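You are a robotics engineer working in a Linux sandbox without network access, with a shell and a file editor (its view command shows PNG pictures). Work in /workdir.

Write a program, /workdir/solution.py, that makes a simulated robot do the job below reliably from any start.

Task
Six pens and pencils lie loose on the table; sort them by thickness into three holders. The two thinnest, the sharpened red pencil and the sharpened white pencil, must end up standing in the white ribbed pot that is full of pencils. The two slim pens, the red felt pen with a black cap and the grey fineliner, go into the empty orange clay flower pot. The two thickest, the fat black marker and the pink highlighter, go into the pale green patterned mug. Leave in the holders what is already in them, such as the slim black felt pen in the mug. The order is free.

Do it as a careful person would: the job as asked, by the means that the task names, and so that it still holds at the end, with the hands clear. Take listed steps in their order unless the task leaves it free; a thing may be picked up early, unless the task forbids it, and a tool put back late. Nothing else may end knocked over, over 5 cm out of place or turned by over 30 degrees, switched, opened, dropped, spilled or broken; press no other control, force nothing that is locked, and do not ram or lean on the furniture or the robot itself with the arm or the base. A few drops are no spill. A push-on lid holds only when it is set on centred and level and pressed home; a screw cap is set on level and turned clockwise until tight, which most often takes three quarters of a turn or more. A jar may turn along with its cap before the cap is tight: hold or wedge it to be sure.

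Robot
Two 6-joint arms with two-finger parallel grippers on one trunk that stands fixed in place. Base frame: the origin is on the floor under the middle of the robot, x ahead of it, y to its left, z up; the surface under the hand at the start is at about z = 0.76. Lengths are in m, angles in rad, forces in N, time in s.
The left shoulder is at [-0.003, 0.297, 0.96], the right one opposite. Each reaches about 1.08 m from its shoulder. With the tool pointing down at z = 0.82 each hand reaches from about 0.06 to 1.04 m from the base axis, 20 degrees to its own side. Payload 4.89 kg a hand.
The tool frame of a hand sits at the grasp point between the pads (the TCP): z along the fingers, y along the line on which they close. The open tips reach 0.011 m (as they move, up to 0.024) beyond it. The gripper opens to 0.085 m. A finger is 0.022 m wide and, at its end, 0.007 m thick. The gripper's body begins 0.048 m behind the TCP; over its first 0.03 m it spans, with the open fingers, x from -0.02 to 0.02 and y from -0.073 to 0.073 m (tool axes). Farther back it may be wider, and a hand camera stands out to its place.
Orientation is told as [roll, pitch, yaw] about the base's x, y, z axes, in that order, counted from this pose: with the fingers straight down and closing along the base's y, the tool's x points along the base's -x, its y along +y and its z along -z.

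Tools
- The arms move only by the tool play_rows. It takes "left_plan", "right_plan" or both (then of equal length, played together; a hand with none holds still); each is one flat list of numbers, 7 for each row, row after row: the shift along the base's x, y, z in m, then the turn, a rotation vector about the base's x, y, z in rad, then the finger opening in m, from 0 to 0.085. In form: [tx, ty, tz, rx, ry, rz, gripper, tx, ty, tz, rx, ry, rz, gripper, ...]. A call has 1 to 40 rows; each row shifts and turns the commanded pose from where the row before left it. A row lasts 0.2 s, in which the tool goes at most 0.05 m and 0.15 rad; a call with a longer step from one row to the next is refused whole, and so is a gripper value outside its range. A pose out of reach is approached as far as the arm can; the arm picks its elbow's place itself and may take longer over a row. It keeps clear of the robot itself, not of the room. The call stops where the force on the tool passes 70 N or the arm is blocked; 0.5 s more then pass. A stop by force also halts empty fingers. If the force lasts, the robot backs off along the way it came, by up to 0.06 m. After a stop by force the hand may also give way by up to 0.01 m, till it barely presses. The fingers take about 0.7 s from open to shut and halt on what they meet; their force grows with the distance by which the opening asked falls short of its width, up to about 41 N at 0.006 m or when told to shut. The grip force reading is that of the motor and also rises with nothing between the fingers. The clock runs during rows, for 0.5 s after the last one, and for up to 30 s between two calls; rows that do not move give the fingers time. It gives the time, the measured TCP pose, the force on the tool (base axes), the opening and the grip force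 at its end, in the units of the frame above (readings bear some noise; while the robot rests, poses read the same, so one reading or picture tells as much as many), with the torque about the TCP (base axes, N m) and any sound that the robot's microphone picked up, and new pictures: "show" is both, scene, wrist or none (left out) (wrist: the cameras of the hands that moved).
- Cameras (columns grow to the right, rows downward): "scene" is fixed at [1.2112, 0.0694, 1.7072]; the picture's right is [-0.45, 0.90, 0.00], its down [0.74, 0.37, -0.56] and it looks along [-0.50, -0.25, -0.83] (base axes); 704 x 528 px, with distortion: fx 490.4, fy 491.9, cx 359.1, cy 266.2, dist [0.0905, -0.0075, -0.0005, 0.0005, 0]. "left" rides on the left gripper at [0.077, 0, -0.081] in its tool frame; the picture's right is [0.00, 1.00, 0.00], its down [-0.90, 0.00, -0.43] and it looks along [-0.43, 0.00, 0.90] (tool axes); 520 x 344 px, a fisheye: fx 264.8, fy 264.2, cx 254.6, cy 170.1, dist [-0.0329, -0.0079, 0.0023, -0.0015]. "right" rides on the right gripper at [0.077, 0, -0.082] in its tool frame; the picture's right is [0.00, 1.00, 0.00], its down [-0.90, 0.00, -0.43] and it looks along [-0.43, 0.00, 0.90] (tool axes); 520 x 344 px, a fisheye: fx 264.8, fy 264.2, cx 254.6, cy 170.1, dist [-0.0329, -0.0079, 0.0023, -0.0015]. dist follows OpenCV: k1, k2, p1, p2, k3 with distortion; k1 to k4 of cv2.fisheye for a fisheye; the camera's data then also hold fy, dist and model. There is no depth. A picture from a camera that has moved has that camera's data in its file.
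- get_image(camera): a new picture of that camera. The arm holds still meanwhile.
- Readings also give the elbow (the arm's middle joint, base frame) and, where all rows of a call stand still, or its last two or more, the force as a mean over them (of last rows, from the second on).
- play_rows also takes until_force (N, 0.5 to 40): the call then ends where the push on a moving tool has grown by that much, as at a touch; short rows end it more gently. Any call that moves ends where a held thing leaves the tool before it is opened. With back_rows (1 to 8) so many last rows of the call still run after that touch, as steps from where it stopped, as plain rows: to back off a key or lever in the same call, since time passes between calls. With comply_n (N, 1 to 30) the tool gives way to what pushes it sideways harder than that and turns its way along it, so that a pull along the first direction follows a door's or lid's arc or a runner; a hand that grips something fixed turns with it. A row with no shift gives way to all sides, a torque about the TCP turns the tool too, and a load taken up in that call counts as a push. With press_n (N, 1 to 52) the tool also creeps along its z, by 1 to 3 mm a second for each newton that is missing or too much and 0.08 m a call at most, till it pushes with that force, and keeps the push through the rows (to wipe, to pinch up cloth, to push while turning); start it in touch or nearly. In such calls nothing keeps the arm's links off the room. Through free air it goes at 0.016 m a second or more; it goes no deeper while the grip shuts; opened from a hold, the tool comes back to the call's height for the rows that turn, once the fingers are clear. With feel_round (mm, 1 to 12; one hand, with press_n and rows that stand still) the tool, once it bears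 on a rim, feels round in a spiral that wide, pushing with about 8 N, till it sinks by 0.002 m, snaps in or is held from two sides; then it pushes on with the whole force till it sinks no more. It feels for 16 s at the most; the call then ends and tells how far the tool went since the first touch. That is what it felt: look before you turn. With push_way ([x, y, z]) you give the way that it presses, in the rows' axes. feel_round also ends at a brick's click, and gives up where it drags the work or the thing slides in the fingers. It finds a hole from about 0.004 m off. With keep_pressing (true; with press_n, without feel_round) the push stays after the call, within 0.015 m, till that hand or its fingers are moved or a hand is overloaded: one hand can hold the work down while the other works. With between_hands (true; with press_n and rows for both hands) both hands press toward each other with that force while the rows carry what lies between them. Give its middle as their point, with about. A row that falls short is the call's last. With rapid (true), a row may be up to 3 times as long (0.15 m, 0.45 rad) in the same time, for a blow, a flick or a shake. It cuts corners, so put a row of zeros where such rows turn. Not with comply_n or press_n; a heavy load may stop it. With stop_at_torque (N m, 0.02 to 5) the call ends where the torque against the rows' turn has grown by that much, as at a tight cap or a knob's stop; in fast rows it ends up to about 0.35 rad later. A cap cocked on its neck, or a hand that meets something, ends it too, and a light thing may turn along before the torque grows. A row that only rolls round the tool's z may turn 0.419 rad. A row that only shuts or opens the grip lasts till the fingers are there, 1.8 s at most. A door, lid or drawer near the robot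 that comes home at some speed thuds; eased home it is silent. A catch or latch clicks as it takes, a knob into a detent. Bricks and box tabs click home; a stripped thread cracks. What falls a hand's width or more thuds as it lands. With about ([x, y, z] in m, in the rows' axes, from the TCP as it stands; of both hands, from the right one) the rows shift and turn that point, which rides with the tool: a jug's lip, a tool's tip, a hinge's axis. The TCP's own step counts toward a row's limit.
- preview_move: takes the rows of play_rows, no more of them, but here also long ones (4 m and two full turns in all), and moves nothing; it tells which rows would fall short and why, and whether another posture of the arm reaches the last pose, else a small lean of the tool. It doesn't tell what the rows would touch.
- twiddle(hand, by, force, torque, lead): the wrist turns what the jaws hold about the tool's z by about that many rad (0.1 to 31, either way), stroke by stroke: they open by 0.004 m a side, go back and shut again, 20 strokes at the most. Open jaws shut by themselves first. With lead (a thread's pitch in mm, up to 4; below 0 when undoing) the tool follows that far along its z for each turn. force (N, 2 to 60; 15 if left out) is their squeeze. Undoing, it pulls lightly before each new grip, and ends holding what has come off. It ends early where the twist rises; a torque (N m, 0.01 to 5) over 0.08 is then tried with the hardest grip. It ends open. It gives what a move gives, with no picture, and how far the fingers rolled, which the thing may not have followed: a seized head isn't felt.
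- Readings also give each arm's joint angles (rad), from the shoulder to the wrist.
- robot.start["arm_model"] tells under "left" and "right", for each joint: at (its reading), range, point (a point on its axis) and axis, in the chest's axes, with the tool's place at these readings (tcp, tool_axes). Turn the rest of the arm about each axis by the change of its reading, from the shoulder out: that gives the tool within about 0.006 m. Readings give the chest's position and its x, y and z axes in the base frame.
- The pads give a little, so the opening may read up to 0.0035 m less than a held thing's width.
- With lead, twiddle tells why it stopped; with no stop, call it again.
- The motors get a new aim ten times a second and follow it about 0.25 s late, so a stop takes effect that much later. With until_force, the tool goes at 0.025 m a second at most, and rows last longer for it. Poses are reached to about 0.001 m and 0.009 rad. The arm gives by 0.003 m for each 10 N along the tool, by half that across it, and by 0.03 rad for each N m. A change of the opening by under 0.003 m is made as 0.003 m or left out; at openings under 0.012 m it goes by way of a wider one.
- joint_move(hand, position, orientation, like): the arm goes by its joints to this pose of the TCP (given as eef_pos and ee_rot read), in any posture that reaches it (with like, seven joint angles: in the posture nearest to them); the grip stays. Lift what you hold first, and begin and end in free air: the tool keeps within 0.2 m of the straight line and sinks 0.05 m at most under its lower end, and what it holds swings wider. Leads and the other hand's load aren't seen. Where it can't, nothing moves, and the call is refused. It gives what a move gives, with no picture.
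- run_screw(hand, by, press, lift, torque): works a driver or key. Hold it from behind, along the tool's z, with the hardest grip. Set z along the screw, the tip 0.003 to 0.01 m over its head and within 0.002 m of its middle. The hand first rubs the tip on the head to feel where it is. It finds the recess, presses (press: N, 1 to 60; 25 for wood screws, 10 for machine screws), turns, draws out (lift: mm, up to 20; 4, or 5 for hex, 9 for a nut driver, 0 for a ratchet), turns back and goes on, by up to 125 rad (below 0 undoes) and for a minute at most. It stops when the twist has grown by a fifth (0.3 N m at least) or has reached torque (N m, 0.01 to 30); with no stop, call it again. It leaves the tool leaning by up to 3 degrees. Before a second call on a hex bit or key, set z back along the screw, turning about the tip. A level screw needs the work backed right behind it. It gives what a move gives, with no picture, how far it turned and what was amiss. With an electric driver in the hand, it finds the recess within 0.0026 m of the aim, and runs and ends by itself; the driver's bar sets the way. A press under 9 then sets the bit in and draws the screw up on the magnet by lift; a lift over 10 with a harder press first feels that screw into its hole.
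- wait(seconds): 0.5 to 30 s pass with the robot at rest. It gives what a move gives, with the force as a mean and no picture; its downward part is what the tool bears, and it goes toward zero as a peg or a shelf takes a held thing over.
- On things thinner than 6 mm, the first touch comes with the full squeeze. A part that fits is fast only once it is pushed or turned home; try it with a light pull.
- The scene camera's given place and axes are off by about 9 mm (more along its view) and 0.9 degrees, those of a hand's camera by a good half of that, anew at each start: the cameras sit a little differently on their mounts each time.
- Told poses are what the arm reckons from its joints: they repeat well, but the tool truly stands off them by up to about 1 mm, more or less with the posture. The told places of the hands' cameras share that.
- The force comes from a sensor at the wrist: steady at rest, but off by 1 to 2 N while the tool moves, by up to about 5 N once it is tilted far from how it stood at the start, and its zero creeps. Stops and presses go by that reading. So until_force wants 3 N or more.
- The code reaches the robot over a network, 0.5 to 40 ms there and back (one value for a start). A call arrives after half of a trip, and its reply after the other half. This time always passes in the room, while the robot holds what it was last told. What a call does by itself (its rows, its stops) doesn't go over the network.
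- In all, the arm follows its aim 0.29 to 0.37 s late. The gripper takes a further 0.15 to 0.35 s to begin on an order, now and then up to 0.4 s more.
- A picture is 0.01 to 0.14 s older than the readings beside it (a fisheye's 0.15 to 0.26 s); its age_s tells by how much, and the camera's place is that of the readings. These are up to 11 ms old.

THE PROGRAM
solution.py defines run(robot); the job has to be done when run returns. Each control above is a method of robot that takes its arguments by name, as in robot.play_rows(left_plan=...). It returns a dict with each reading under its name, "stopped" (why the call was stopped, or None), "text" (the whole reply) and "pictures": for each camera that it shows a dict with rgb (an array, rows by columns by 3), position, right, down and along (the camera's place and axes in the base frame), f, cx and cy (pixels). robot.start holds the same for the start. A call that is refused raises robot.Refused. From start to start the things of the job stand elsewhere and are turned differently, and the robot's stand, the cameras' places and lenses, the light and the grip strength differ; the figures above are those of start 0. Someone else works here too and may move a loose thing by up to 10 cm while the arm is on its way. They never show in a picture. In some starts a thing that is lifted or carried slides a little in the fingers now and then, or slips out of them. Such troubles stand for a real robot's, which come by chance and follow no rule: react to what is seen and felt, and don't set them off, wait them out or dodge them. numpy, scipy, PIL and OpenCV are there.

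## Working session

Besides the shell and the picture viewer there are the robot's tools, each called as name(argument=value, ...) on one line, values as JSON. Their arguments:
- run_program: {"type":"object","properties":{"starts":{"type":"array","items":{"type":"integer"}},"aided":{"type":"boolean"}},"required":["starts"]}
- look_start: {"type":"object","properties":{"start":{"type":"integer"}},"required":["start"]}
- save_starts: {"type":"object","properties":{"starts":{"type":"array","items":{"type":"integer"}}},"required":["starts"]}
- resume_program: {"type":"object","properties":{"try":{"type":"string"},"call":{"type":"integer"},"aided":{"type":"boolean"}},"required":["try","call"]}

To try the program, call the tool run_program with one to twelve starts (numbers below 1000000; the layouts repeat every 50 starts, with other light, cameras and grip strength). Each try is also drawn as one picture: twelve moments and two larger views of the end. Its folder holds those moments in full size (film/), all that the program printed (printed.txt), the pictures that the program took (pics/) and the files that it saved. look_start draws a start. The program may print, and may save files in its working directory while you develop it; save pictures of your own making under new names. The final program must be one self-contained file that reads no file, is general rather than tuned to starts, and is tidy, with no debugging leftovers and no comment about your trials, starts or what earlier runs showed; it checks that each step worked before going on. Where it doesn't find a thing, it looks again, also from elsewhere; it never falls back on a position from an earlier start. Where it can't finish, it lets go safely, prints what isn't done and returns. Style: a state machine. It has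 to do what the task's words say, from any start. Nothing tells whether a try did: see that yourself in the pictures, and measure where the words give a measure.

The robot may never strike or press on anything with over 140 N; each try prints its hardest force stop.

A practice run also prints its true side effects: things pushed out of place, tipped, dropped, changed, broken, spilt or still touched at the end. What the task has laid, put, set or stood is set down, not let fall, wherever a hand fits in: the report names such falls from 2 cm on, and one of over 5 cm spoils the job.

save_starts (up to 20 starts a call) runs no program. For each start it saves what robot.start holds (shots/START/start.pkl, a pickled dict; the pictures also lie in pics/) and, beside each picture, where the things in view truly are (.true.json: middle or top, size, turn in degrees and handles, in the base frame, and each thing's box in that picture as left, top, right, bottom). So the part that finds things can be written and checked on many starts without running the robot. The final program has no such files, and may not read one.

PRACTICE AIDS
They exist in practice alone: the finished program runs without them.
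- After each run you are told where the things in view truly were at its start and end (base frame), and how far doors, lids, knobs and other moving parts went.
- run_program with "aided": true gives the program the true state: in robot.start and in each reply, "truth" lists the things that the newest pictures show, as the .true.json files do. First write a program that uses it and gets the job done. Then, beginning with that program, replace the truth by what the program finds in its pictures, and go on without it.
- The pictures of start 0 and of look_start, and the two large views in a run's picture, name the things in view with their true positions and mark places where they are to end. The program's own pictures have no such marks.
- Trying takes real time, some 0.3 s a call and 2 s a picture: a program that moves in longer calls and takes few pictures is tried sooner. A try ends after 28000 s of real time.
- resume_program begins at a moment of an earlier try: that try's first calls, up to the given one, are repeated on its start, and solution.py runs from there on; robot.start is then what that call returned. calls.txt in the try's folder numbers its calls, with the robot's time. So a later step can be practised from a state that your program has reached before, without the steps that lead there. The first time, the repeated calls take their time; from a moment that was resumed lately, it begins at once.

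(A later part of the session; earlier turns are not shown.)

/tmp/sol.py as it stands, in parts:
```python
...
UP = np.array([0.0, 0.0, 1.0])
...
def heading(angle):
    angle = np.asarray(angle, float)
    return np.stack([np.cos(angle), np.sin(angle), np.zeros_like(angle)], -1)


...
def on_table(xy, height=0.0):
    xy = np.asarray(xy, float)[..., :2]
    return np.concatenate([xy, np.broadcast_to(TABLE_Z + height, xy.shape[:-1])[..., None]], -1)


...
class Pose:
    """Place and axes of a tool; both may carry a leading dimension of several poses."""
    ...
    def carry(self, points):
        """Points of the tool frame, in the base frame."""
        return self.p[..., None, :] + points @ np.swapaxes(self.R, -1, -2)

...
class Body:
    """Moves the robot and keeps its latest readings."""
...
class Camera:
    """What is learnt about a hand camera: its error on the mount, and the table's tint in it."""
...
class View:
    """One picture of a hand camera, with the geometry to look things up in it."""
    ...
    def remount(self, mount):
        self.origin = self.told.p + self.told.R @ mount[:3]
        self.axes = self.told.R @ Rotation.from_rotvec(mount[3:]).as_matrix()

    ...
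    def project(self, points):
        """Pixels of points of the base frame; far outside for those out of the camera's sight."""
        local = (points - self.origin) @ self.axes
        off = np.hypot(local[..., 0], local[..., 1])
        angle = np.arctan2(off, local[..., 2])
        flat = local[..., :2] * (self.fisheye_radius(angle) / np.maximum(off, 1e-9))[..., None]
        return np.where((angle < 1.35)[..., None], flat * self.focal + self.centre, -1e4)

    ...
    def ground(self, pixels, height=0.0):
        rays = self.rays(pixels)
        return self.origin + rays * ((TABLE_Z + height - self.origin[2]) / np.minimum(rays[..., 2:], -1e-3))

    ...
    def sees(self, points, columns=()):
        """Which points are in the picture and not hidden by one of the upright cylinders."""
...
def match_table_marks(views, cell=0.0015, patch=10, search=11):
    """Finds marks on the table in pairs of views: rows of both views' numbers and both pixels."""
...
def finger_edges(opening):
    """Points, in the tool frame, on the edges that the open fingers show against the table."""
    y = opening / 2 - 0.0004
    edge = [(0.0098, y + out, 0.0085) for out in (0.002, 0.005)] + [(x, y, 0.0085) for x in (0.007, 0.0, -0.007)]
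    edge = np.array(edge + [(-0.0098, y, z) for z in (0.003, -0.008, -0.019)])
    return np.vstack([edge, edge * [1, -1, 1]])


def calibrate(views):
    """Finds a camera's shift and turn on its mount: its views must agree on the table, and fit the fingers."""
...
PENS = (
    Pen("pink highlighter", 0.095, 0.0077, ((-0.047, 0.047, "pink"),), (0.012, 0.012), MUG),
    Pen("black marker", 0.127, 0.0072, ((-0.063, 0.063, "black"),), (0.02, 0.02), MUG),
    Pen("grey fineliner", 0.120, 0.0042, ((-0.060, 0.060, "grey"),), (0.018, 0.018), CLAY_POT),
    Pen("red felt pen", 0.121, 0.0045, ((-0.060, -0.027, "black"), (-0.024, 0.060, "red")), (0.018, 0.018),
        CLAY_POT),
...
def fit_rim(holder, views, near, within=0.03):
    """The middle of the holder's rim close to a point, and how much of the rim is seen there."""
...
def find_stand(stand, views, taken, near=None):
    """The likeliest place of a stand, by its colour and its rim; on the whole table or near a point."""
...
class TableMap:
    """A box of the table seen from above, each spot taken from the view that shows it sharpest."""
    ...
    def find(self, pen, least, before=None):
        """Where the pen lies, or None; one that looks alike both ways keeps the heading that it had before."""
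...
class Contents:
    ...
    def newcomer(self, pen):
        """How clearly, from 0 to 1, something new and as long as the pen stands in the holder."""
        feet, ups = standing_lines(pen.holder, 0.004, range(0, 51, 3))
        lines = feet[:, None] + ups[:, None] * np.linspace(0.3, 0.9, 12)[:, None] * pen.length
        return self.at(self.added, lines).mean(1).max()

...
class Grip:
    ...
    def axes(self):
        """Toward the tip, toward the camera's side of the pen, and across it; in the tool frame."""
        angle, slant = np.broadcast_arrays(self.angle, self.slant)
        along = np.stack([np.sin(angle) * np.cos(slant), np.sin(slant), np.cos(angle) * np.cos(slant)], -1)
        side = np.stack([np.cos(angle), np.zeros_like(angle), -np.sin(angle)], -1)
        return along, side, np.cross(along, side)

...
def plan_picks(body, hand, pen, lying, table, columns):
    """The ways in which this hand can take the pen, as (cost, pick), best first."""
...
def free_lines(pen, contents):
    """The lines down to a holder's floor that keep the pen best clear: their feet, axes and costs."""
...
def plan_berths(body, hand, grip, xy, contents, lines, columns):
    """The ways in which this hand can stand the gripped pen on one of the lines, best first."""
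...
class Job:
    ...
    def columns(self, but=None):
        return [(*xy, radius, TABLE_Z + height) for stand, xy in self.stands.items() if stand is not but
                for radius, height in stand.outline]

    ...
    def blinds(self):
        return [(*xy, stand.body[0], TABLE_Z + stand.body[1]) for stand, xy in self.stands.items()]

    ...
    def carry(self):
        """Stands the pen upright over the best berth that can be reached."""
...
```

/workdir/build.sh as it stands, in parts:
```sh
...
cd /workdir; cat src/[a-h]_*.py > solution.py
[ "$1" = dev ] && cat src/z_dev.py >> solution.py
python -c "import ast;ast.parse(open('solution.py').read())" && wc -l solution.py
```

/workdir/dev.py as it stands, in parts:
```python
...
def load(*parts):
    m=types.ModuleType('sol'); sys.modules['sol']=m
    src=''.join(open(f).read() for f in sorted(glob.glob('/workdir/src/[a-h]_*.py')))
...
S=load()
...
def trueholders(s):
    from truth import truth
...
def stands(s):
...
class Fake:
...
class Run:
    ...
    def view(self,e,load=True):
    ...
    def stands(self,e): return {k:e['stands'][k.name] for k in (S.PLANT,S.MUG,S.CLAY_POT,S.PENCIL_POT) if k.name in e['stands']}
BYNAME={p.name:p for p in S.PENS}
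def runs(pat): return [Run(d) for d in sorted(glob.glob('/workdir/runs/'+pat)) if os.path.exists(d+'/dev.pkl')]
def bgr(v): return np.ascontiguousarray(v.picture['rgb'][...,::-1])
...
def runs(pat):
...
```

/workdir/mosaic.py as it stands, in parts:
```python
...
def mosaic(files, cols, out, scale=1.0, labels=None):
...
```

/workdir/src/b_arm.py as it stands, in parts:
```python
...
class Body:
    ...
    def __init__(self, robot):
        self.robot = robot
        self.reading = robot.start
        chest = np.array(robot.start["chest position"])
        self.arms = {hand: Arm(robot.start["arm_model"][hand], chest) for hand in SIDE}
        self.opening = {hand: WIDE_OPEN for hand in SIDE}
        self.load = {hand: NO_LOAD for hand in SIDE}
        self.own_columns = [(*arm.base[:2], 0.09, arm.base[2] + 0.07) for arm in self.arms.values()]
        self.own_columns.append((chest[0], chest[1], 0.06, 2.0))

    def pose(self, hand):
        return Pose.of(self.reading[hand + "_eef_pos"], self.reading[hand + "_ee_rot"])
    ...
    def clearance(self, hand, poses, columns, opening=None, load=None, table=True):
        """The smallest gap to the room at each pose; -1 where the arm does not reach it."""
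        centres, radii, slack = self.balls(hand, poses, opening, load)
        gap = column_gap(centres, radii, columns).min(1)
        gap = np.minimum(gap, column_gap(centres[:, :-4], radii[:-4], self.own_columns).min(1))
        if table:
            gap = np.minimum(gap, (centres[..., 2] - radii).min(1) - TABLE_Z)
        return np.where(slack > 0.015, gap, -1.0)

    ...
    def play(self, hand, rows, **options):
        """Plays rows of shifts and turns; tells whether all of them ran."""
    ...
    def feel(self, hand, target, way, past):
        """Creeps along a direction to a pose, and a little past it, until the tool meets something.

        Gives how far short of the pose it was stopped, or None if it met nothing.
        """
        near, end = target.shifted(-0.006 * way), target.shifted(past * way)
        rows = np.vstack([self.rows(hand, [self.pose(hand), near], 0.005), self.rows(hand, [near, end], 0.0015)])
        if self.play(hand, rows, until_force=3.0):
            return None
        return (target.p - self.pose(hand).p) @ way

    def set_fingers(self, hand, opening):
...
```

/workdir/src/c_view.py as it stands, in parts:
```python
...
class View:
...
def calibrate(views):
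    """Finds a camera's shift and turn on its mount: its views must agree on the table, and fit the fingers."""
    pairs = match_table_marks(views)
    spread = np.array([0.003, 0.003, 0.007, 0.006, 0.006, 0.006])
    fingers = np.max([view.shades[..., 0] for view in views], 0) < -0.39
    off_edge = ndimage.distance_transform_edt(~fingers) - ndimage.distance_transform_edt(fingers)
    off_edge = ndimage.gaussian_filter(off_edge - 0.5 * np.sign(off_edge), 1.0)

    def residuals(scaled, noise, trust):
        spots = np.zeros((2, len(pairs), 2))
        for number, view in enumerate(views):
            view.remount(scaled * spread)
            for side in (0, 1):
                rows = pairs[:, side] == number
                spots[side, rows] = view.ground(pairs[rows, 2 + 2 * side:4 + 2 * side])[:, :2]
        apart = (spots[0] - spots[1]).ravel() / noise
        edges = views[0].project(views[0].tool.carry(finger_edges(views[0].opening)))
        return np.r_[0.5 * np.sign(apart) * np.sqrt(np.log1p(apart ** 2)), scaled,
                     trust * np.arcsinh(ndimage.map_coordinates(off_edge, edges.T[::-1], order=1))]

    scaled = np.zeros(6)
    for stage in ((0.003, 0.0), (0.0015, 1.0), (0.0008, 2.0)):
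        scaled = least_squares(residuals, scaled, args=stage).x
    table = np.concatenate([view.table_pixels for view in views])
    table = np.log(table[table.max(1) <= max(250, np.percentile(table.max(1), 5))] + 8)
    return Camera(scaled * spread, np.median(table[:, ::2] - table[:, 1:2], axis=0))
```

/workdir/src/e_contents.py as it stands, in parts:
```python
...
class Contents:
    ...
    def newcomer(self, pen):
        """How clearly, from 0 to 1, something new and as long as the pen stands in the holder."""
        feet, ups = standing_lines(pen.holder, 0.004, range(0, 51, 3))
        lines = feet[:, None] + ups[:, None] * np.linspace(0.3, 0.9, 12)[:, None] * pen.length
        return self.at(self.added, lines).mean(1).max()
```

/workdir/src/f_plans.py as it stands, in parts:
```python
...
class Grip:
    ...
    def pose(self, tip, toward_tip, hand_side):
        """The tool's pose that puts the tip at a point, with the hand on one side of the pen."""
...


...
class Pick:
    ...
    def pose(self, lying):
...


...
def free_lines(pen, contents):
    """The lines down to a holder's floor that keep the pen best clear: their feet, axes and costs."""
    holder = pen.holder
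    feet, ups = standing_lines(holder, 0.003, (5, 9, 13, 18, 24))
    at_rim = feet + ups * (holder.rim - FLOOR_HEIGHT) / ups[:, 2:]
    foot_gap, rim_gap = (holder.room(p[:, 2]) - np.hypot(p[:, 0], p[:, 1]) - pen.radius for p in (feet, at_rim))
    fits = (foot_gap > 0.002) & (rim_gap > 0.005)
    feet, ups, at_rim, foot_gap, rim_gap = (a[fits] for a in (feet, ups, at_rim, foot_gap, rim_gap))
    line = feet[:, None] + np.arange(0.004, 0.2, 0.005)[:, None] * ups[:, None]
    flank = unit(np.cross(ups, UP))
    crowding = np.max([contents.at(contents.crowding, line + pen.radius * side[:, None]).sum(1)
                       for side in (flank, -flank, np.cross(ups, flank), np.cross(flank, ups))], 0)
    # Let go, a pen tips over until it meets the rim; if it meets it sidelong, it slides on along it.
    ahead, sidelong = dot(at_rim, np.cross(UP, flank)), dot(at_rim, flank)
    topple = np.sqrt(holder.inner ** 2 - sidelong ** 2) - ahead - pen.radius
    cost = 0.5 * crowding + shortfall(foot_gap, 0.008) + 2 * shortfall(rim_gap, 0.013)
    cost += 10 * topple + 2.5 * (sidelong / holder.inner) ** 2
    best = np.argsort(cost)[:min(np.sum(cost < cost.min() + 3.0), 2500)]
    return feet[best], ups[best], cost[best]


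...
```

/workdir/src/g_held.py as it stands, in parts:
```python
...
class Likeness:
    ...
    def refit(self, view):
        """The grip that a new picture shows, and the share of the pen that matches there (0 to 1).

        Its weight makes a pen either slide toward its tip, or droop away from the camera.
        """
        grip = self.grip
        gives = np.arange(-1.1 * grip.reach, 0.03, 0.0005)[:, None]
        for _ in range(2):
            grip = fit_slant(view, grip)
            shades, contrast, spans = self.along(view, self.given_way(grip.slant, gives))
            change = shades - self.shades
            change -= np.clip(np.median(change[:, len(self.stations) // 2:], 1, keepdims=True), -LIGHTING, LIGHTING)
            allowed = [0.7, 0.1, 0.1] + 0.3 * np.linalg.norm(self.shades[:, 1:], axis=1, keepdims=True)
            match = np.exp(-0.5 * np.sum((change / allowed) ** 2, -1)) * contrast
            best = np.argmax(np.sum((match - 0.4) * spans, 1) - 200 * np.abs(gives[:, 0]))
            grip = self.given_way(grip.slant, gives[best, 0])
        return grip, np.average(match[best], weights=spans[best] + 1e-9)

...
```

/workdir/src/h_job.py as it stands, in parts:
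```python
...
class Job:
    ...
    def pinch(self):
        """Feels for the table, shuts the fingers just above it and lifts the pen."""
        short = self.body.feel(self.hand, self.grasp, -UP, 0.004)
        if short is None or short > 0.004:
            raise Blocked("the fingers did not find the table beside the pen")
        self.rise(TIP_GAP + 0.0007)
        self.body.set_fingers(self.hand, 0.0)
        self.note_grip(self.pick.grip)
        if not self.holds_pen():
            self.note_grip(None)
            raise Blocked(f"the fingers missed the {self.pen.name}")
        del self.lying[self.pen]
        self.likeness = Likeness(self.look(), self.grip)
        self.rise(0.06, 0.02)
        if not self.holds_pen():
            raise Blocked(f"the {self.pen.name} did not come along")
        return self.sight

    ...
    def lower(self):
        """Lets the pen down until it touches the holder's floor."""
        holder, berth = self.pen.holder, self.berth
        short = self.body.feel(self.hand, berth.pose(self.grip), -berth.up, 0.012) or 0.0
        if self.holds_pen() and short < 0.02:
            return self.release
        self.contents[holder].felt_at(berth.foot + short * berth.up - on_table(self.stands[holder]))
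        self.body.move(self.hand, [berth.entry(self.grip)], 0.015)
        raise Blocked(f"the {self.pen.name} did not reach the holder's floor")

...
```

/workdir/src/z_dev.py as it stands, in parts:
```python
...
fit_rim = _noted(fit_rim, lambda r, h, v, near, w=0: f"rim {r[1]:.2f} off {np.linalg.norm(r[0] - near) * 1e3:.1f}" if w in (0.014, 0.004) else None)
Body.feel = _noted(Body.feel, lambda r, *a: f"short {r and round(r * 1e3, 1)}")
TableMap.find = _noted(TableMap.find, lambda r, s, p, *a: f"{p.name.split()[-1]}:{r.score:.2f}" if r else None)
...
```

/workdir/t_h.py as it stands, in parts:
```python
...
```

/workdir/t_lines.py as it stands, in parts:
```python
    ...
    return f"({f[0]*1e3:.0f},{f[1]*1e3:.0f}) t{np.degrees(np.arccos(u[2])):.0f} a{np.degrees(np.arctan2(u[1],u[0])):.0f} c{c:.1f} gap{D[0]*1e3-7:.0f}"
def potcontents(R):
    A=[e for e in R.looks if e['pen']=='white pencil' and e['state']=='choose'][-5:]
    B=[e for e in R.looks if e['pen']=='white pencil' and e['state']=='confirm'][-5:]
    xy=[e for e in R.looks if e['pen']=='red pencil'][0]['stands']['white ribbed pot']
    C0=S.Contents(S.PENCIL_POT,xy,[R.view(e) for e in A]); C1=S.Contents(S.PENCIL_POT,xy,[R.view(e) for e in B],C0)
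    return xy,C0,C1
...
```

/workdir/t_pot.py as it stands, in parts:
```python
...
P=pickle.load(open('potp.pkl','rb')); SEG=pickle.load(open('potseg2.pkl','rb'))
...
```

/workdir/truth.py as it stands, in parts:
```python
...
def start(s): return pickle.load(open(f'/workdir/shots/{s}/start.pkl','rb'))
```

View /workdir/runs/013_start8038/pics/000_scene.png

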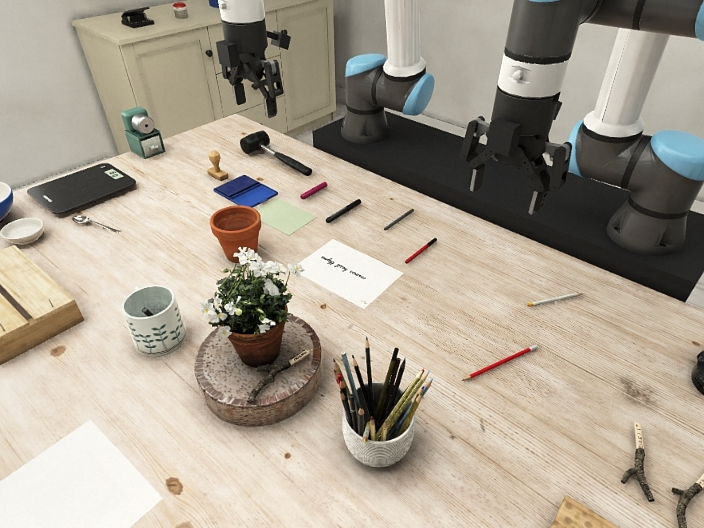

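```bash
cd /workdir; grep -l preview src/* *.py runs/*/solution.py 2>/dev/null | head; grep -rh -i "short" runs/00[1-5]*/printed.txt | head -5 | cut -c1-600; cat t_cal2.py | head -50
```

```text
runs/003_start0/solution.py
runs/004_start0/solution.py
{'stopped': None, 'text': 'right hand would fall short: row 2, 3 (row 2: joint 3 at its end (1 is at the shoulder); short by 0.01 m and 0.0 rad; no clear posture reaches the last pose from here)', 'right hand would fall short': 'row 2, 3 (row 2: joint 3 at its end (1 is at the shoulder); short by 0.01 m and 0.0 rad; no clear posture reaches the last pose from here)', 'truth': [{'name': 'pencil with a red lead', 'centre': [0.452, 0.099, 0.764], 'size': [0.176, 0.007, 0.007], 'yaw': 125.0, 'tilt': 0, 'foot_top_z': [0.76, 0.767]}, {'name': 'pencil pot', 'top': [0.899, 0.238, 0.767], 'size': [0.06
from t_h import *
from scipy import ndimage
from scipy.optimize import least_squares
from scipy.spatial.transform import Rotation
DATA=[]
if not os.path.exists('/tmp/cal2.pkl'):
  for R in runs('009*')+runs('011*')+runs('010*'):
    for hand in ('left','right'):
        L=[e for e in R.looks if e['state']=='survey' and e['hand']==hand][:4]; V=[R.view(e) for e in L]
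        for v in V: v.remount(np.zeros(6))
        pairs=S.match_table_marks(V)
        light=np.max([np.exp(v.shades[...,0]) for v in V],0); dark=light<0.68
        sd=(ndimage.distance_transform_edt(~dark)-ndimage.distance_transform_edt(dark)); sd=(sd-0.5*np.sign(sd)).astype(np.float32)
        for v in V: v.rgb=v.shades=v.usable=v.table_pixels=None; v.picture={k:x for k,x in v.picture.items() if k!='rgb'}
        DATA.append((R.s,hand,[v.__dict__ for v in V],pairs,cv2.GaussianBlur(sd,(0,0),1.0),L[0]['pose'],R.cams[hand]))
  pickle.dump(DATA,open('/tmp/cal2.pkl','wb'))
DATA=pickle.load(open('/tmp/cal2.pkl','rb'))
def mk(d):
    v=S.View.__new__(S.View); v.__dict__.update(d); return v
spread=np.array([.004]*3+[.007]*3)
def outline(dims,half):
    w,tip,dy=dims; y=half+dy
    pts=[(w,y+k,tip) for k in(.002,.005)]+[(x,y,tip) for x in np.linspace(.007,-.007,3)]+[(-w,y,z) for z in(.003,-.008,-.019)]
    pts=np.array(pts); return np.r_[pts,pts*[1,-1,1]]
def fit(D,dims,wf,x0=None):
    s,hand,V,pairs,sd,pose,cam=D; V=[mk(d) for d in V]; P=S.Pose(*pose); pts=P.carry(outline(dims,V[0].opening/2))
    def misfit(x):
        spots=np.zeros((2,len(pairs),2))
        for n,v in enumerate(V):
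            v.remount(x*spread)
            for side in(0,1):
                r=pairs[:,side]==n; spots[side,r]=v.ground(pairs[r,2+2*side:4+2*side])[:,:2]
        return (spots[0]-spots[1]).ravel()
    fin=lambda:ndimage.map_coordinates(sd,V[0].project(pts).T[::-1],order=1)
    def res(x):
        e=misfit(x)/.0008; return np.r_[.5*np.sign(e)*np.sqrt(np.log1p(e**2)),wf*fin(),x]
    x=least_squares(res,cam[0]/spread if x0 is None else x0/spread,diff_step=None).x; r=res(x)
    return x*spread,fin(),np.sum(r[:-22]**2),len(pairs)
if __name__=='__main__':
    for dims in [(.011,.011,0),(.011,.0095,0),(.011,.008,0),(.010,.0095,0),(.011,.0095,.001)]:
        out=[fit(D,dims,1.5) for D in DATA[:24]]
        print(dims,'mean mount',np.mean([o[0] for o in out],0)*1e3,'shift',np.mean([o[0]-D[6][0] for o,D in zip(out,DATA)],0)*1e3,'fin',np.mean([o[1][:8]+o[1][8:] for o in out],0).round(1)/2,'rms %.2f marks %.1f'%(np.sqrt(np.mean([o[1]**2 for o in out])),np.mean([o[2] for o in out])))
    print(np.mean([fit(D,dims,0)[2] for D in DATA[:24]]),[o[3] for o in out])
```

```bash
cd /workdir; cat > t_x.py <<'E'
from dev import *
import json
c=json.load(open('runs/013_start8038/pics/000_scene.json'))
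K=np.array([[c['f'],0,c['cx']],[0,c['fy'],c['cy']],[0,0,1]]); Rm=np.array([c['right'],c['down'],c['along']]).T; o=np.array(c['position'])
def ray(u,v): n=cv2.undistortPoints(np.array([[[u,v]]],float),K,np.array(c['dist']))[0,0]; return Rm@np.r_[n,1]
def at(u,v,z): r=ray(u,v); return o+r*(z-o[2])/r[2]
print(at(313,148,.76),at(686,301,.76))
for z in(.78,.8,.81,.82): print(z,at(313,131,z),at(362,108,z),at(703,272,z))
R=runs('013_start5035')[0]
for hand in ('left','right'):
    L=[e for e in R.looks if e['state']=='survey' and e['hand']==hand][:4]
    cam=R.cams[hand]; R.cams[hand]=(np.zeros(6),np.zeros(2)); V=[R.view(e) for e in L]
    p=json.load(open(f'{R.d}/pics/000_{hand}.json')); p['rgb']=cv2.imread(f'{R.d}/pics/000_{hand}.png')[...,::-1].copy(); V.append(S.View(p,0.085,S.Camera()))
    pairs=S.match_table_marks(V); 
    from collections import Counter
    print(hand,Counter(map(tuple,pairs[:,:2].astype(int).tolist())))
    m=S.calibrate(V).mount; print(m*1e3)
    for v in V: v.remount(m)
    d=np.array([V[int(r[0])].ground(r[2:4])-V[int(r[1])].ground(r[4:6]) for r in pairs])[:,:2]*1e3; print(np.percentile(np.linalg.norm(d,axis=1),[25,50,75,90]))
    if hand=='left':
        im=bgr(V[0]).copy(); im=cv2.resize(im,None,fx=3,fy=3)
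        for mm,col in((m,(0,255,0)),(m*0,(0,0,255))):
            V[0].remount(mm)
            for u in V[0].project(V[0].tool.carry(S.finger_edges(V[0].opening))): cv2.circle(im,tuple(map(int,u*3+1)),3,col,-1)
        cv2.imwrite('v/x.png',im[500:,200:1400])
E
python3 t_x.py
```

```text
[ 0.187  -0.5244  0.76  ] [0.1774 0.5542 0.76  ]
0.78 [ 0.1295 -0.5803  0.78  ] [-0.1176 -0.582   0.78  ] [0.0869 0.5538 0.78  ]
0.8 [ 0.1596 -0.5484  0.8   ] [-0.0806 -0.5501  0.8   ] [0.1181 0.554  0.8   ]
0.81 [ 0.1747 -0.5325  0.81  ] [-0.0622 -0.5341  0.81  ] [0.1338 0.5541 0.81  ]
0.82 [ 0.1897 -0.5165  0.82  ] [-0.0437 -0.5181  0.82  ] [0.1494 0.5543 0.82  ]
left Counter({(0, 4): 115, (1, 4): 95, (0, 1): 87, (2, 3): 26, (0, 2): 12, (1, 2): 11, (1, 3): 8, (2, 4): 1, (3, 4): 1})
[  2.0337  -0.7706 -13.2502 -18.7626   6.9478   4.7028]
[ 2.5474  3.8581  8.9883 17.9651]
right Counter({(2, 3): 110, (2, 4): 99, (3, 4): 73, (1, 4): 70, (0, 2): 33, (0, 4): 33, (1, 3): 29, (0, 1): 22, (0, 3): 21, (1, 2): 18})
[ 0.7454  1.2469  3.6272 -2.1813  8.3666 -0.5427]
[0.6225 1.1816 2.9785 6.4192]
```

View /workdir/v/x.png

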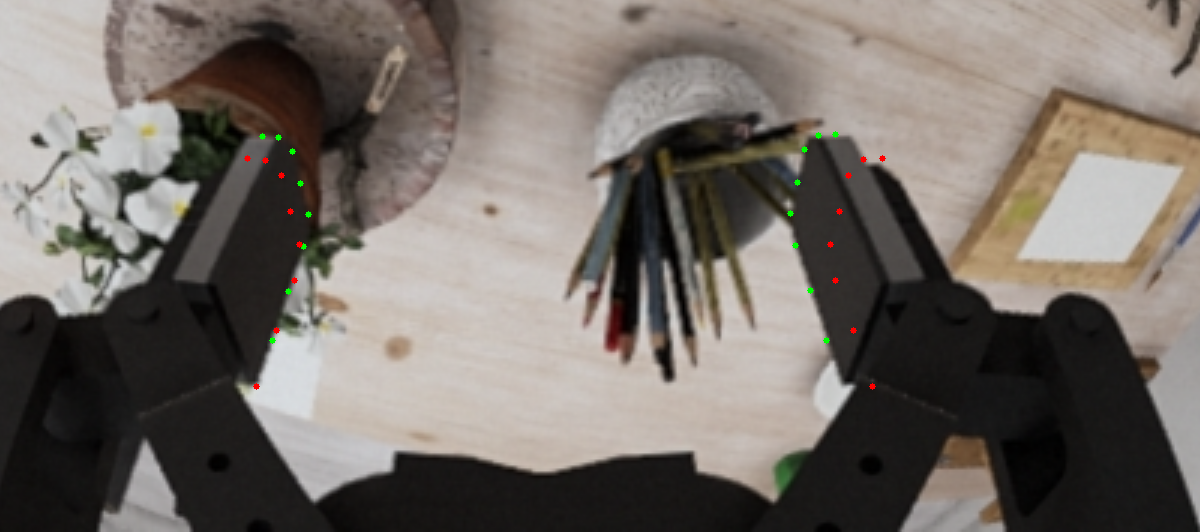

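```bash
cd /workdir; cat > t_cal4.py <<'E'
from dev import *
import json
def calviews(R,hand):
    L=[e for e in R.looks if e['state']=='survey' and e['hand']==hand][:4]
    cam=R.cams[hand]; R.cams[hand]=(np.zeros(6),np.zeros(2)); V=[R.view(e) for e in L]; R.cams[hand]=cam
    p=json.load(open(f'{R.d}/pics/000_{hand}.json')); p['rgb']=cv2.imread(f'{R.d}/pics/000_{hand}.png')[...,::-1].copy(); V.append(S.View(p,0.085,S.Camera()))
    return V
def misfit(V,m):
    for v in V: v.remount(m)
    pairs=S.match_table_marks(V)
    d=np.array([V[int(r[0])].ground(r[2:4])-V[int(r[1])].ground(r[4:6]) for r in pairs])[:,:2]*1e3; return len(d),np.percentile(np.linalg.norm(d,axis=1),[25,50,75]).round(1)
def rimerr(R,hand,m):
    cam=R.cams[hand]; R.cams[hand]=(m,cam[1]); out=[]; H=trueholders(R.s%50)
    for e in R.looks:
        if e['hand']==hand and e['state']=='choose':
            h=BYNAME[e['pen']].holder; o=H[{'mug':'mug','clay pot':'clay','white ribbed pot':'pot'}[h.name]]
            out.append(S.fit_rim(h,[R.view(e)],o,0.014)[0]-o)
    R.cams[hand]=cam; out=np.array(out[:6])*1e3
    return np.sqrt((out**2).sum(1).mean())
if __name__=='__main__':
    R=runs('013_start5035')[0]; V=calviews(R,'left'); m=np.zeros(6)
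    for it in range(4):
        print(m*1e3,misfit(V,m),rimerr(R,'left',m)); m=S.calibrate(V).mount
E
python3 t_cal4.py
```

```text
[0. 0. 0. 0. 0. 0.] (356, array([ 6.6, 11.8, 14.3])) 8.276472678623449
[  2.0337  -0.7706 -13.2502 -18.7626   6.9478   4.7028] (887, array([ 4.6,  9.3, 11.9])) 5.656854249492379
[  4.4329   2.2124 -26.6906   0.0981   4.1998   5.7996] (958, array([0.4, 0.8, 1.3])) 1.5942605391424087
[  4.4325   2.2124 -26.7236   0.2261   4.2366   5.7721] (957, array([0.4, 0.7, 1.3])) 1.658312395177693
```

```bash
cd /workdir; python3 - <<'E'
s=open('src/c_view.py').read()
s=s.replace('''    pairs = match_table_marks(views)
    spread = np.array([0.003, 0.003, 0.007, 0.006, 0.006, 0.006])
''','''    spread = np.array([0.003, 0.003, 0.012, 0.007, 0.007, 0.007])
''')
s=s.replace("def residuals(scaled, noise, trust):","def residuals(scaled, pairs, noise, trust):")
s=s.replace('''    for stage in ((0.003, 0.0), (0.0015, 1.0), (0.0008, 2.0)):
        scaled = least_squares(residuals, scaled, args=stage).x
''','''    scaled = least_squares(residuals, scaled, args=(np.zeros((0, 6)), 1.0, 1.0)).x
    for _ in range(5):
        before, pairs = scaled, match_table_marks(views)
        for noise, trust in ((0.003, 0.5), (0.0015, 1.0), (0.0008, 2.0)):
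            scaled = least_squares(residuals, scaled, args=(pairs, noise, trust)).x
        if np.abs(scaled - before).max() < 0.2:
            break
''')
open('src/c_view.py','w').write(s)
E
cat > t_cal5.py <<'E'
from t_cal4 import *
from scipy.spatial.transform import Rotation
rng=np.random.default_rng(0); n=[0]; f=S.match_table_marks
def g(*a,**k): n[0]+=1; return f(*a,**k)
S.match_table_marks=g
for R in runs('013*')+runs('012_start[67]*'):
  for hand in('left','right'):
    V=calviews(R,hand); t=time.time(); n[0]=0; m=S.calibrate(V).mount; t=time.time()-t
    line=f"{R.s} {hand} {(m*1e3).round(1)} it{n[0]} {t:.0f}s rim {rimerr(R,hand,R.cams[hand][0]):.1f}->{rimerr(R,hand,m):.1f} |"
    for v in V: v.remount(m)
    true=[(v.origin.copy(),v.axes.copy()) for v in V]
    for k in range(2):
        d=np.r_[rng.uniform(-1,1,2)*.009,rng.choice([-1,1])*.032,rng.uniform(-1,1,3)*.022]
        for v,(o,A) in zip(V,true):
            Rt=A@Rotation.from_rotvec(-d[3:]).as_matrix(); v.told=S.Pose(o-Rt@d[:3],Rt); v.remount(np.zeros(6))
        n[0]=0; m2=S.calibrate(V).mount; line+=f" err {np.abs(m2-d)[:3].max()*1e3:.1f}/{np.abs(m2-d)[3:].max()*1e3:.1f} it{n[0]}"
    print(line,flush=True)
E
python3 t_cal5.py
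```

```text
10030 left [ 6.  -3.6 -2.3 -3.4  3.3 -5.5] it2 1s rim 1.5->1.5 | err 0.0/0.2 it2 err 0.0/0.2 it2
10030 right [  4.6  -3.    4.    3.4 -11.1   0.1] it2 1s rim 0.7->0.7 | err 0.0/0.1 it2 err 0.0/0.1 it2
5035 left [  4.4   2.2 -26.7   0.3   4.3   5.8] it2 1s rim 5.7->1.6 | err 0.1/0.2 it2 err 0.0/0.1 it2
5035 right [ 0.7  1.3  3.6 -1.9  8.6 -0.4] it2 1s rim 1.1->1.2 | err 0.0/0.2 it2 err 31.4/7.8 it1
6036 left [ 1.3  0.4 -1.4  8.9 -3.3 -4.2] it2 1s rim 2.2->2.2 | err 0.1/0.2 it3 err 0.1/0.5 it3
6036 right [-2.9 -7.8  0.5  2.3  3.7 -6.3] it2 1s rim 3.0->3.0 | err 0.0/0.2 it2 err 0.0/0.1 it2
8038 left [-0.3  3.7  3.  -0.1 -3.  -8.9] it2 1s rim 2.0->2.0 | err 0.0/0.2 it3 err 0.0/0.1 it3
8038 right [-2.  -0.2  1.8 -3.  -1.5 -3.1] it2 1s rim 1.5->1.6 | err 0.1/0.4 it4 err 0.0/0.3 it3
9 left [-2.9 -0.2  1.4  8.5  2.  -0.1] it2 1s rim 1.8->1.8 | err 0.0/0.2 it2 err 0.0/0.1 it2
9 right [-2.9  3.7  5.5 -0.8 -1.6 10.8] it2 1s rim 2.2->2.2 | err 0.1/0.2 it3 err 0.1/0.4 it2
9039 left [-2.4 -3.2  4.2 -4.8 -6.3 -4. ] it2 1s rim 1.7->1.7 | err 0.0/0.1 it2 err 0.0/0.2 it2
9039 right [ 4.6 -1.4 11.1  0.3  1.9  2.2] it2 1s rim 1.1->1.2 | err 31.2/17.0 it1 err 0.0/0.3 it2
627 left [ 0.1  0.   5.4 -1.2  7.8  5.8] it2 1s rim 2.4->2.4 | err 0.0/0.2 it2 err 0.0/0.1 it2
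627 right [-3.8 -2.9 -5.1  3.   1.3  2.3] it2 1s rim 1.0->1.0 | err 0.1/0.7 it3 err 0.1/0.5 it2
728 left [-1.  -2.  -5.6 -2.9  6.9 -6. ] it2 1s rim 1.9->1.9 | err 0.0/0.1 it2 err 0.0/0.0 it2
728 right [ -4.6  -2.3 -14.2 -11.4   6.8 -10.2] it2 1s rim 1.8->2.0 | err 0.0/0.3 it2 err 0.1/0.1 it2
```

```bash
cd /workdir; python3 - <<'E'
s=open('src/c_view.py').read()
a=s.index("    scaled = least_squares(residuals, scaled, args=(np.zeros((0, 6))"); a=s.rindex("    scaled = np.zeros(6)\n",0,a); b=s.index("    table = np.concatenate([view.table_pixels")
s=s[:a]+'''    def marks(scaled):
        for view in views:
            view.remount(scaled * spread)
        return match_table_marks(views)

    scaled = max((least_squares(residuals, depth * np.eye(6)[2], args=(np.zeros((0, 6)), 1.0, 1.0)).x
                  for depth in (0.0, -2.0, 2.0)), key=lambda guess: len(marks(guess)))
    for _ in range(3):
        pairs = marks(scaled)
        for noise, trust in ((0.003, 0.5), (0.0015, 1.0), (0.0008, 2.0)):
            scaled = least_squares(residuals, scaled, args=(pairs, noise, trust)).x
'''+s[b:]
open('src/c_view.py','w').write(s)
E
sed -i 's/range(2):/range(3):/' t_cal5.py; python3 t_cal5.py | cut -d' ' -f1,2,9-; sed -n 148,185p src/c_view.py
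```

```text
10030 left  3.2 -5.5] it6 4s rim 1.5->1.5 | err 0.0/0.3 it6 err 0.0/0.1 it6 err 0.0/0.1 it6
10030 right   4.    3.4 -11.1   0.1] it6 3s rim 0.7->0.7 | err 0.0/0.1 it6 err 0.0/0.1 it6 err 0.0/0.1 it6
5035 left -26.7   0.3   4.3   5.8] it6 3s rim 5.7->1.6 | err 0.0/0.1 it6 err 0.1/0.1 it6 err 0.1/0.1 it6
5035 right -2.   8.5 -0.4] it6 4s rim 1.1->1.2 | err 0.1/0.4 it6 err 0.0/0.2 it6 err 0.0/0.1 it6
6036 left 8.9 -3.2 -4.2] it6 3s rim 2.2->2.0 | err 0.1/0.6 it6 err 0.0/0.2 it6 err 0.1/0.4 it6
6036 right  3.7 -6.3] it6 4s rim 3.0->3.0 | err 0.0/0.2 it6 err 0.1/0.4 it6 err 0.0/0.1 it6
8038 left -0.1 -3.  -8.9] it6 3s rim 2.0->2.0 | err 0.0/0.1 it6 err 0.0/0.2 it6 err 0.1/0.5 it6
8038 right -1.5 -3. ] it6 3s rim 1.5->1.6 | err 0.0/0.2 it6 err 0.0/0.1 it6 err 0.0/0.1 it6
9 left  2.  -0.1] it6 3s rim 1.8->1.8 | err 0.0/0.1 it6 err 0.0/0.1 it6 err 0.0/0.2 it6
9 right -1.6 10.8] it6 3s rim 2.2->2.2 | err 0.0/0.2 it6 err 0.0/0.3 it6 err 0.1/0.2 it6
9039 left -4. ] it6 3s rim 1.7->1.7 | err 0.0/0.3 it6 err 0.0/0.1 it6 err 0.0/0.3 it6
9039 right  2.3  2.3] it6 4s rim 1.1->1.2 | err 0.0/0.1 it6 err 0.1/0.3 it6 err 0.0/0.2 it6
627 left 5.4 -1.2  7.8  5.8] it6 3s rim 2.4->2.4 | err 0.0/0.3 it6 err 0.0/0.3 it6 err 0.0/0.3 it6
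627 right 1.4  2.3] it6 3s rim 1.0->1.0 | err 0.0/0.1 it6 err 0.1/0.8 it6 err 0.0/0.2 it6
728 left  6.9 -6. ] it6 3s rim 1.9->1.9 | err 0.0/0.1 it6 err 0.0/0.2 it6 err 0.0/0.1 it6
728 right   6.8 -10.2] it6 3s rim 1.8->2.0 | err 0.0/0.1 it6 err 0.1/0.4 it6 err 0.0/0.2 it6
    return np.vstack([edge, edge * [1, -1, 1]])


def calibrate(views):
    """Finds a camera's shift and turn on its mount: its views must agree on the table, and fit the fingers."""
    spread = np.array([0.003, 0.003, 0.012, 0.007, 0.007, 0.007])
    fingers = np.max([view.shades[..., 0] for view in views], 0) < -0.39
    off_edge = ndimage.distance_transform_edt(~fingers) - ndimage.distance_transform_edt(fingers)
    off_edge = ndimage.gaussian_filter(off_edge - 0.5 * np.sign(off_edge), 1.0)

    def residuals(scaled, pairs, noise, trust):
        spots = np.zeros((2, len(pairs), 2))
        for number, view in enumerate(views):
            view.remount(scaled * spread)
            for side in (0, 1):
                rows = pairs[:, side] == number
                spots[side, rows] = view.ground(pairs[rows, 2 + 2 * side:4 + 2 * side])[:, :2]
        apart = (spots[0] - spots[1]).ravel() / noise
        edges = views[0].project(views[0].tool.carry(finger_edges(views[0].opening)))
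        return np.r_[0.5 * np.sign(apart) * np.sqrt(np.log1p(apart ** 2)), scaled,
                     trust * np.arcsinh(ndimage.map_coordinates(off_edge, edges.T[::-1], order=1))]

    def marks(scaled):
        for view in views:
            view.remount(scaled * spread)
        return match_table_marks(views)

    scaled = max((least_squares(residuals, depth * np.eye(6)[2], args=(np.zeros((0, 6)), 1.0, 1.0)).x
                  for depth in (0.0, -2.0, 2.0)), key=lambda guess: len(marks(guess)))
    for _ in range(3):
        pairs = marks(scaled)
        for noise, trust in ((0.003, 0.5), (0.0015, 1.0), (0.0008, 2.0)):
            scaled = least_squares(residuals, scaled, args=(pairs, noise, trust)).x
    table = np.concatenate([view.table_pixels for view in views])
    table = np.log(table[table.max(1) <= max(250, np.percentile(table.max(1), 5))] + 8)
    return Camera(scaled * spread, np.median(table[:, ::2] - table[:, 1:2], axis=0))
```

```bash
cd /workdir; sed -i 's/    for _ in range(3):\n        pairs/X/' src/c_view.py; python3 - <<'E'
s=open('src/c_view.py').read()
s=s.replace("    for _ in range(3):\n        pairs = marks","    for _ in range(2):\n        pairs = marks"); open('src/c_view.py','w').write(s)
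E
cat > t_mem.py <<'E'
from t_cal4 import *
from t_lines import potcontents
import tracemalloc,resource
R=runs('013_start9')[0]; tracemalloc.start()
def T(name,f):
    tracemalloc.reset_peak(); b=tracemalloc.get_traced_memory()[0]; t=time.process_time(); r=f(); c,p=tracemalloc.get_traced_memory(); print(f"{name}: peak {(p-b)/1e6:.0f} kept {(c-b)/1e6:.0f} MB {time.process_time()-t:.1f}s rss {resource.getrusage(0).ru_maxrss/1e3:.0f}"); return r
V=T('views',lambda:calviews(R,'left')); T('cal',lambda:S.calibrate(V))
L=[e for e in R.looks if e['state']=='survey']; V=[R.view(e) for e in L]; st=R.stands(R.looks[-1])
T('stand',lambda:S.find_stand(S.MUG,V,{}))
M=T('map',lambda:S.TableMap(V,blinds(st))); ly=T('find',lambda:M.find(S.PENS[5],.35))
xy,C0,C1=T('contents',lambda:potcontents(R)); T('new',lambda:C1.newcomer(S.PENS[4])); lines=T('lines',lambda:S.free_lines(S.PENS[5],C1))
B=S.Body(Fake(9)); P=T('picks',lambda:S.plan_picks(B,'left',S.PENS[5],ly,M,columns(st)))
T('berths',lambda:S.plan_berths(B,'left',P[0][1].grip,xy,C1,lines,columns(st,S.PENCIL_POT)))
E
python3 t_mem.py
```

```text
views: peak 36 kept 28 MB 0.1s rss 140
cal: peak 53 kept 0 MB 6.6s rss 197
stand: peak 23 kept 0 MB 0.6s rss 197
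map: peak 37 kept 17 MB 0.2s rss 204
find: peak 20 kept 0 MB 0.3s rss 205
contents: peak 131 kept 73 MB 1.5s rss 319
new: peak 161 kept 0 MB 0.3s rss 466
lines: peak 142 kept 0 MB 0.5s rss 466
picks: peak 36 kept 0 MB 0.1s rss 466
berths: peak 48 kept 0 MB 0.3s rss 466
```

```bash
cd /workdir; python3 - <<'E'
def sub(f,*pairs):
    s=open(f).read()
    for a,b in pairs:
        assert s.count(a)==1,(f,a,s.count(a)); s=s.replace(a,b)
    open(f,'w').write(s)
sub('src/e_contents.py',('''        lines = feet[:, None] + ups[:, None] * np.linspace(0.3, 0.9, 12)[:, None] * pen.length
        return self.at(self.added, lines).mean(1).max()
''','''        return sum(self.at(self.added, feet + share * pen.length * ups) for share in np.linspace(0.3, 0.9, 12)).max() / 12
'''))
sub('src/f_plans.py',('''    line = feet[:, None] + np.arange(0.004, 0.2, 0.005)[:, None] * ups[:, None]
''',''),('''    crowding = np.max([contents.at(contents.crowding, line + pen.radius * side[:, None]).sum(1)
''','''    crowding = np.max([sum(contents.at(contents.crowding, feet + pen.radius * side + height * ups)
                           for height in np.arange(0.004, 0.2, 0.005))
'''))
sub('src/b_arm.py',('''        self.own_columns.append((chest[0], chest[1], 0.06, 2.0))
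''','''        self.own_columns.append((chest[0], chest[1], 0.06, 2.0))
        self.plinth_edge = self.arms["left"].base[::2] + [0.13, -0.14]      # x and z
'''),('''        if table:
''','''        off_plinth = np.linalg.norm(np.maximum(centres[..., ::2] - self.plinth_edge, 0), axis=-1)
        gap = np.minimum(gap, (off_plinth - radii).min(1))
        if table:
'''),('''        Gives how far short of the pose it was stopped, or None if it met nothing.
''','''        Tells whether it met anything, and how far short of the pose it ended.
'''),('''        if self.play(hand, rows, until_force=3.0):
            return None
        return (target.p - self.pose(hand).p) @ way
''','''        touched = not self.play(hand, rows, until_force=3.0)
        return touched, (target.p - self.pose(hand).p) @ way
'''))
sub('src/h_job.py',('''        short = self.body.feel(self.hand, self.grasp, -UP, 0.004)
        if short is None or short > 0.004:
''','''        touched, short = self.body.feel(self.hand, self.grasp, -UP, 0.004)
        if not touched or short > 0.004:
'''),('''        short = self.body.feel(self.hand, berth.pose(self.grip), -berth.up, 0.012) or 0.0
''','''        _, short = self.body.feel(self.hand, berth.pose(self.grip), -berth.up, 0.012)
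'''))
sub('src/z_dev.py',('''f"short {r and round(r * 1e3, 1)}"''','''f"short {r[1] * 1e3:.1f}{'' if r[0] else ' UNTOUCHED'}"'''))
E
python3 t_mem.py | tail -6; cat t_plan.py | head -40
```

```text
find: peak 20 kept 0 MB 0.3s rss 205
contents: peak 131 kept 73 MB 1.7s rss 318
new: peak 25 kept 0 MB 0.2s rss 318
lines: peak 11 kept 0 MB 0.5s rss 318
picks: peak 36 kept 0 MB 0.1s rss 318
berths: peak 48 kept 0 MB 0.4s rss 318
from dev import *
for f in LOGS:
    s=num(f); st=stands(s); B=S.Body(Fake(s)); V=views(f,lambda e:e['tag'] in('start','survey')); M=S.TableMap(V,blinds(st))
    print('start',s,end='')
    for k,h,hand,pens in [('mug',S.MUG,'right',(2,))]:
        C=views(f,lambda e:e['tag']==k); xy,_=S.fit_rim(h,C,st[h]); K=S.Contents(h,xy,C)
        for i in pens:
            t=time.time(); pen=S.PENS[i]; ly=M.find(pen)[0]; picks=S.plan_picks(B,hand,pen,ly,M,columns(st)); lines=S.free_lines(pen,K); t1=time.time()-t
            best=None; seen={}
            for c,p in picks:
                if best and c+lines[2][0]>best[0]: break
                if p.grip not in seen: seen[p.grip]=S.plan_berths(B,hand,p.grip,xy,K,lines,columns(st,h))
                b=seen[p.grip]
                if b and (best is None or c+b[0].cost<best[0]): best=(c+b[0].cost,c,p,b[0])
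            if best is None: print('  ',pen.name,'NONE',len(picks)); continue
            _,c,p,b=best; foot=b.pose.carry(p.grip.tip[None])[0][:2]-xy; side=-b.pose.R[:,2]
            az=lambda v: np.degrees(np.arctan2(v[1],v[0]))
            print(f'   {pen.name:17s} {t1:.1f}/{time.time()-t:.1f}s pick {c:.2f} a{np.degrees(p.grip.angle):.0f} e{p.end} sk{p.skew} | line0 {lines[2][0]:.2f} berth {b.cost:.2f} foot r{np.hypot(*foot)*1e3:.0f} az{az(foot):.0f} lean {np.degrees(np.arccos(b.up[2])):.0f} az{az(b.up):.0f} hand az{az(side):.0f} tilt {np.degrees(np.arccos(side[2])):.0f}')
            cen,rad,sl=B.balls(hand,S.Pose.stack([b.pose]),S.release_opening(pen),S.NO_LOAD); off=cen[0]-S.on_table(xy)
            w=h.wall_gap(off)-rad; g=K.at(K.distance,off)-rad; nb=len(S.hand_balls(.02))
            room=B.clearance(hand,S.Pose.stack([b.pose,b.raised(b.depth)]),columns(st,h),S.release_opening(pen),S.NO_LOAD)
            k=np.argmin(np.linalg.norm(lines[0][:,:2]-foot,axis=1)+np.linalg.norm(lines[1]-b.up,axis=1))
            print('        wall %.1f'%(w.min()*1e3),S.hand_balls(S.release_opening(pen))[min(w.argmin(),nb-1)],'touch %.1f'%(g[:nb].min()*1e3),'room',room,'slack %.2f'%sl[0],'line %.2f'%lines[2][k],xy)
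```

```bash
cd /workdir; cat > t_aim.py <<'E'
from t_h import *
E={}; ims=[]; rng=np.random.default_rng(0)
for R in [R for a in sys.argv[1:] for R in runs(a)]:
    if R.s==5035: continue
    for e in R.looks:
        if e['state']=='aim':
            h=BYNAME[e['pen']].holder; v=R.view(e); o=e['stands'][h.name]; xy,r=S.fit_rim(h,[v],o,0.014)
            spokes=S.heading(np.linspace(0,2*np.pi,72,endpoint=False)); P=S.on_table(o,h.rim)+h.outer*spokes; seen=v.sees(P).mean()
            fake=[S.fit_rim(h,[v],o+rng.uniform(.02,.1)*S.heading(rng.uniform(0,7))[:2],0.004)[1] for _ in range(10)]
            E.setdefault(e['pen'],[]).append((r,np.linalg.norm(xy-o)*1e3,seen,max(fake),S.fit_rim(h,[v],o,0.004)[1]))
            if len(ims)<12:
                im=bgr(v).copy()
                for u in v.project(P): cv2.circle(im,tuple(map(int,u)),1,(0,255,0),-1)
                ims.append(im)
for k,v in E.items():
    v=np.array(v); print(k,'rim',np.sort(v[:,4]).round(2)[:4],'off',np.sort(v[:,1]).round(1)[-4:],'seen',v[:,2].min().round(2),'fake',np.sort(v[:,3]).round(2)[-4:])
mosaic(ims,4,'v/x.png',.75)
E
python3 t_aim.py '012*' '013*'
```

```text
pink highlighter rim [0.48 0.55 0.55 0.57] off [1.5 1.8 2.1 2.5] seen 0.58 fake [0.29 0.31 0.32 0.34]
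black marker rim [0.54 0.57 0.65 0.66] off [1.6 1.8 2.  2. ] seen 0.56 fake [0.3  0.31 0.34 0.38]
grey fineliner rim [0.51 0.56 0.56 0.57] off [1.8 1.8 1.8 2.2] seen 0.46 fake [0.14 0.15 0.17 0.18]
red felt pen rim [0.54 0.54 0.54 0.55] off [1.4 1.5 2.  2.5] seen 0.46 fake [0.14 0.17 0.17 0.19]
white pencil rim [0.05 0.08 0.31 0.32] off [ 2.7  6.3 12.7 16.6] seen 0.15 fake [0.31 0.33 0.34 0.35]
red pencil rim [0.   0.   0.29 0.31] off [ 3.   3.4 22.6 22.6] seen 0.0 fake [0.27 0.28 0.31 0.35]
```

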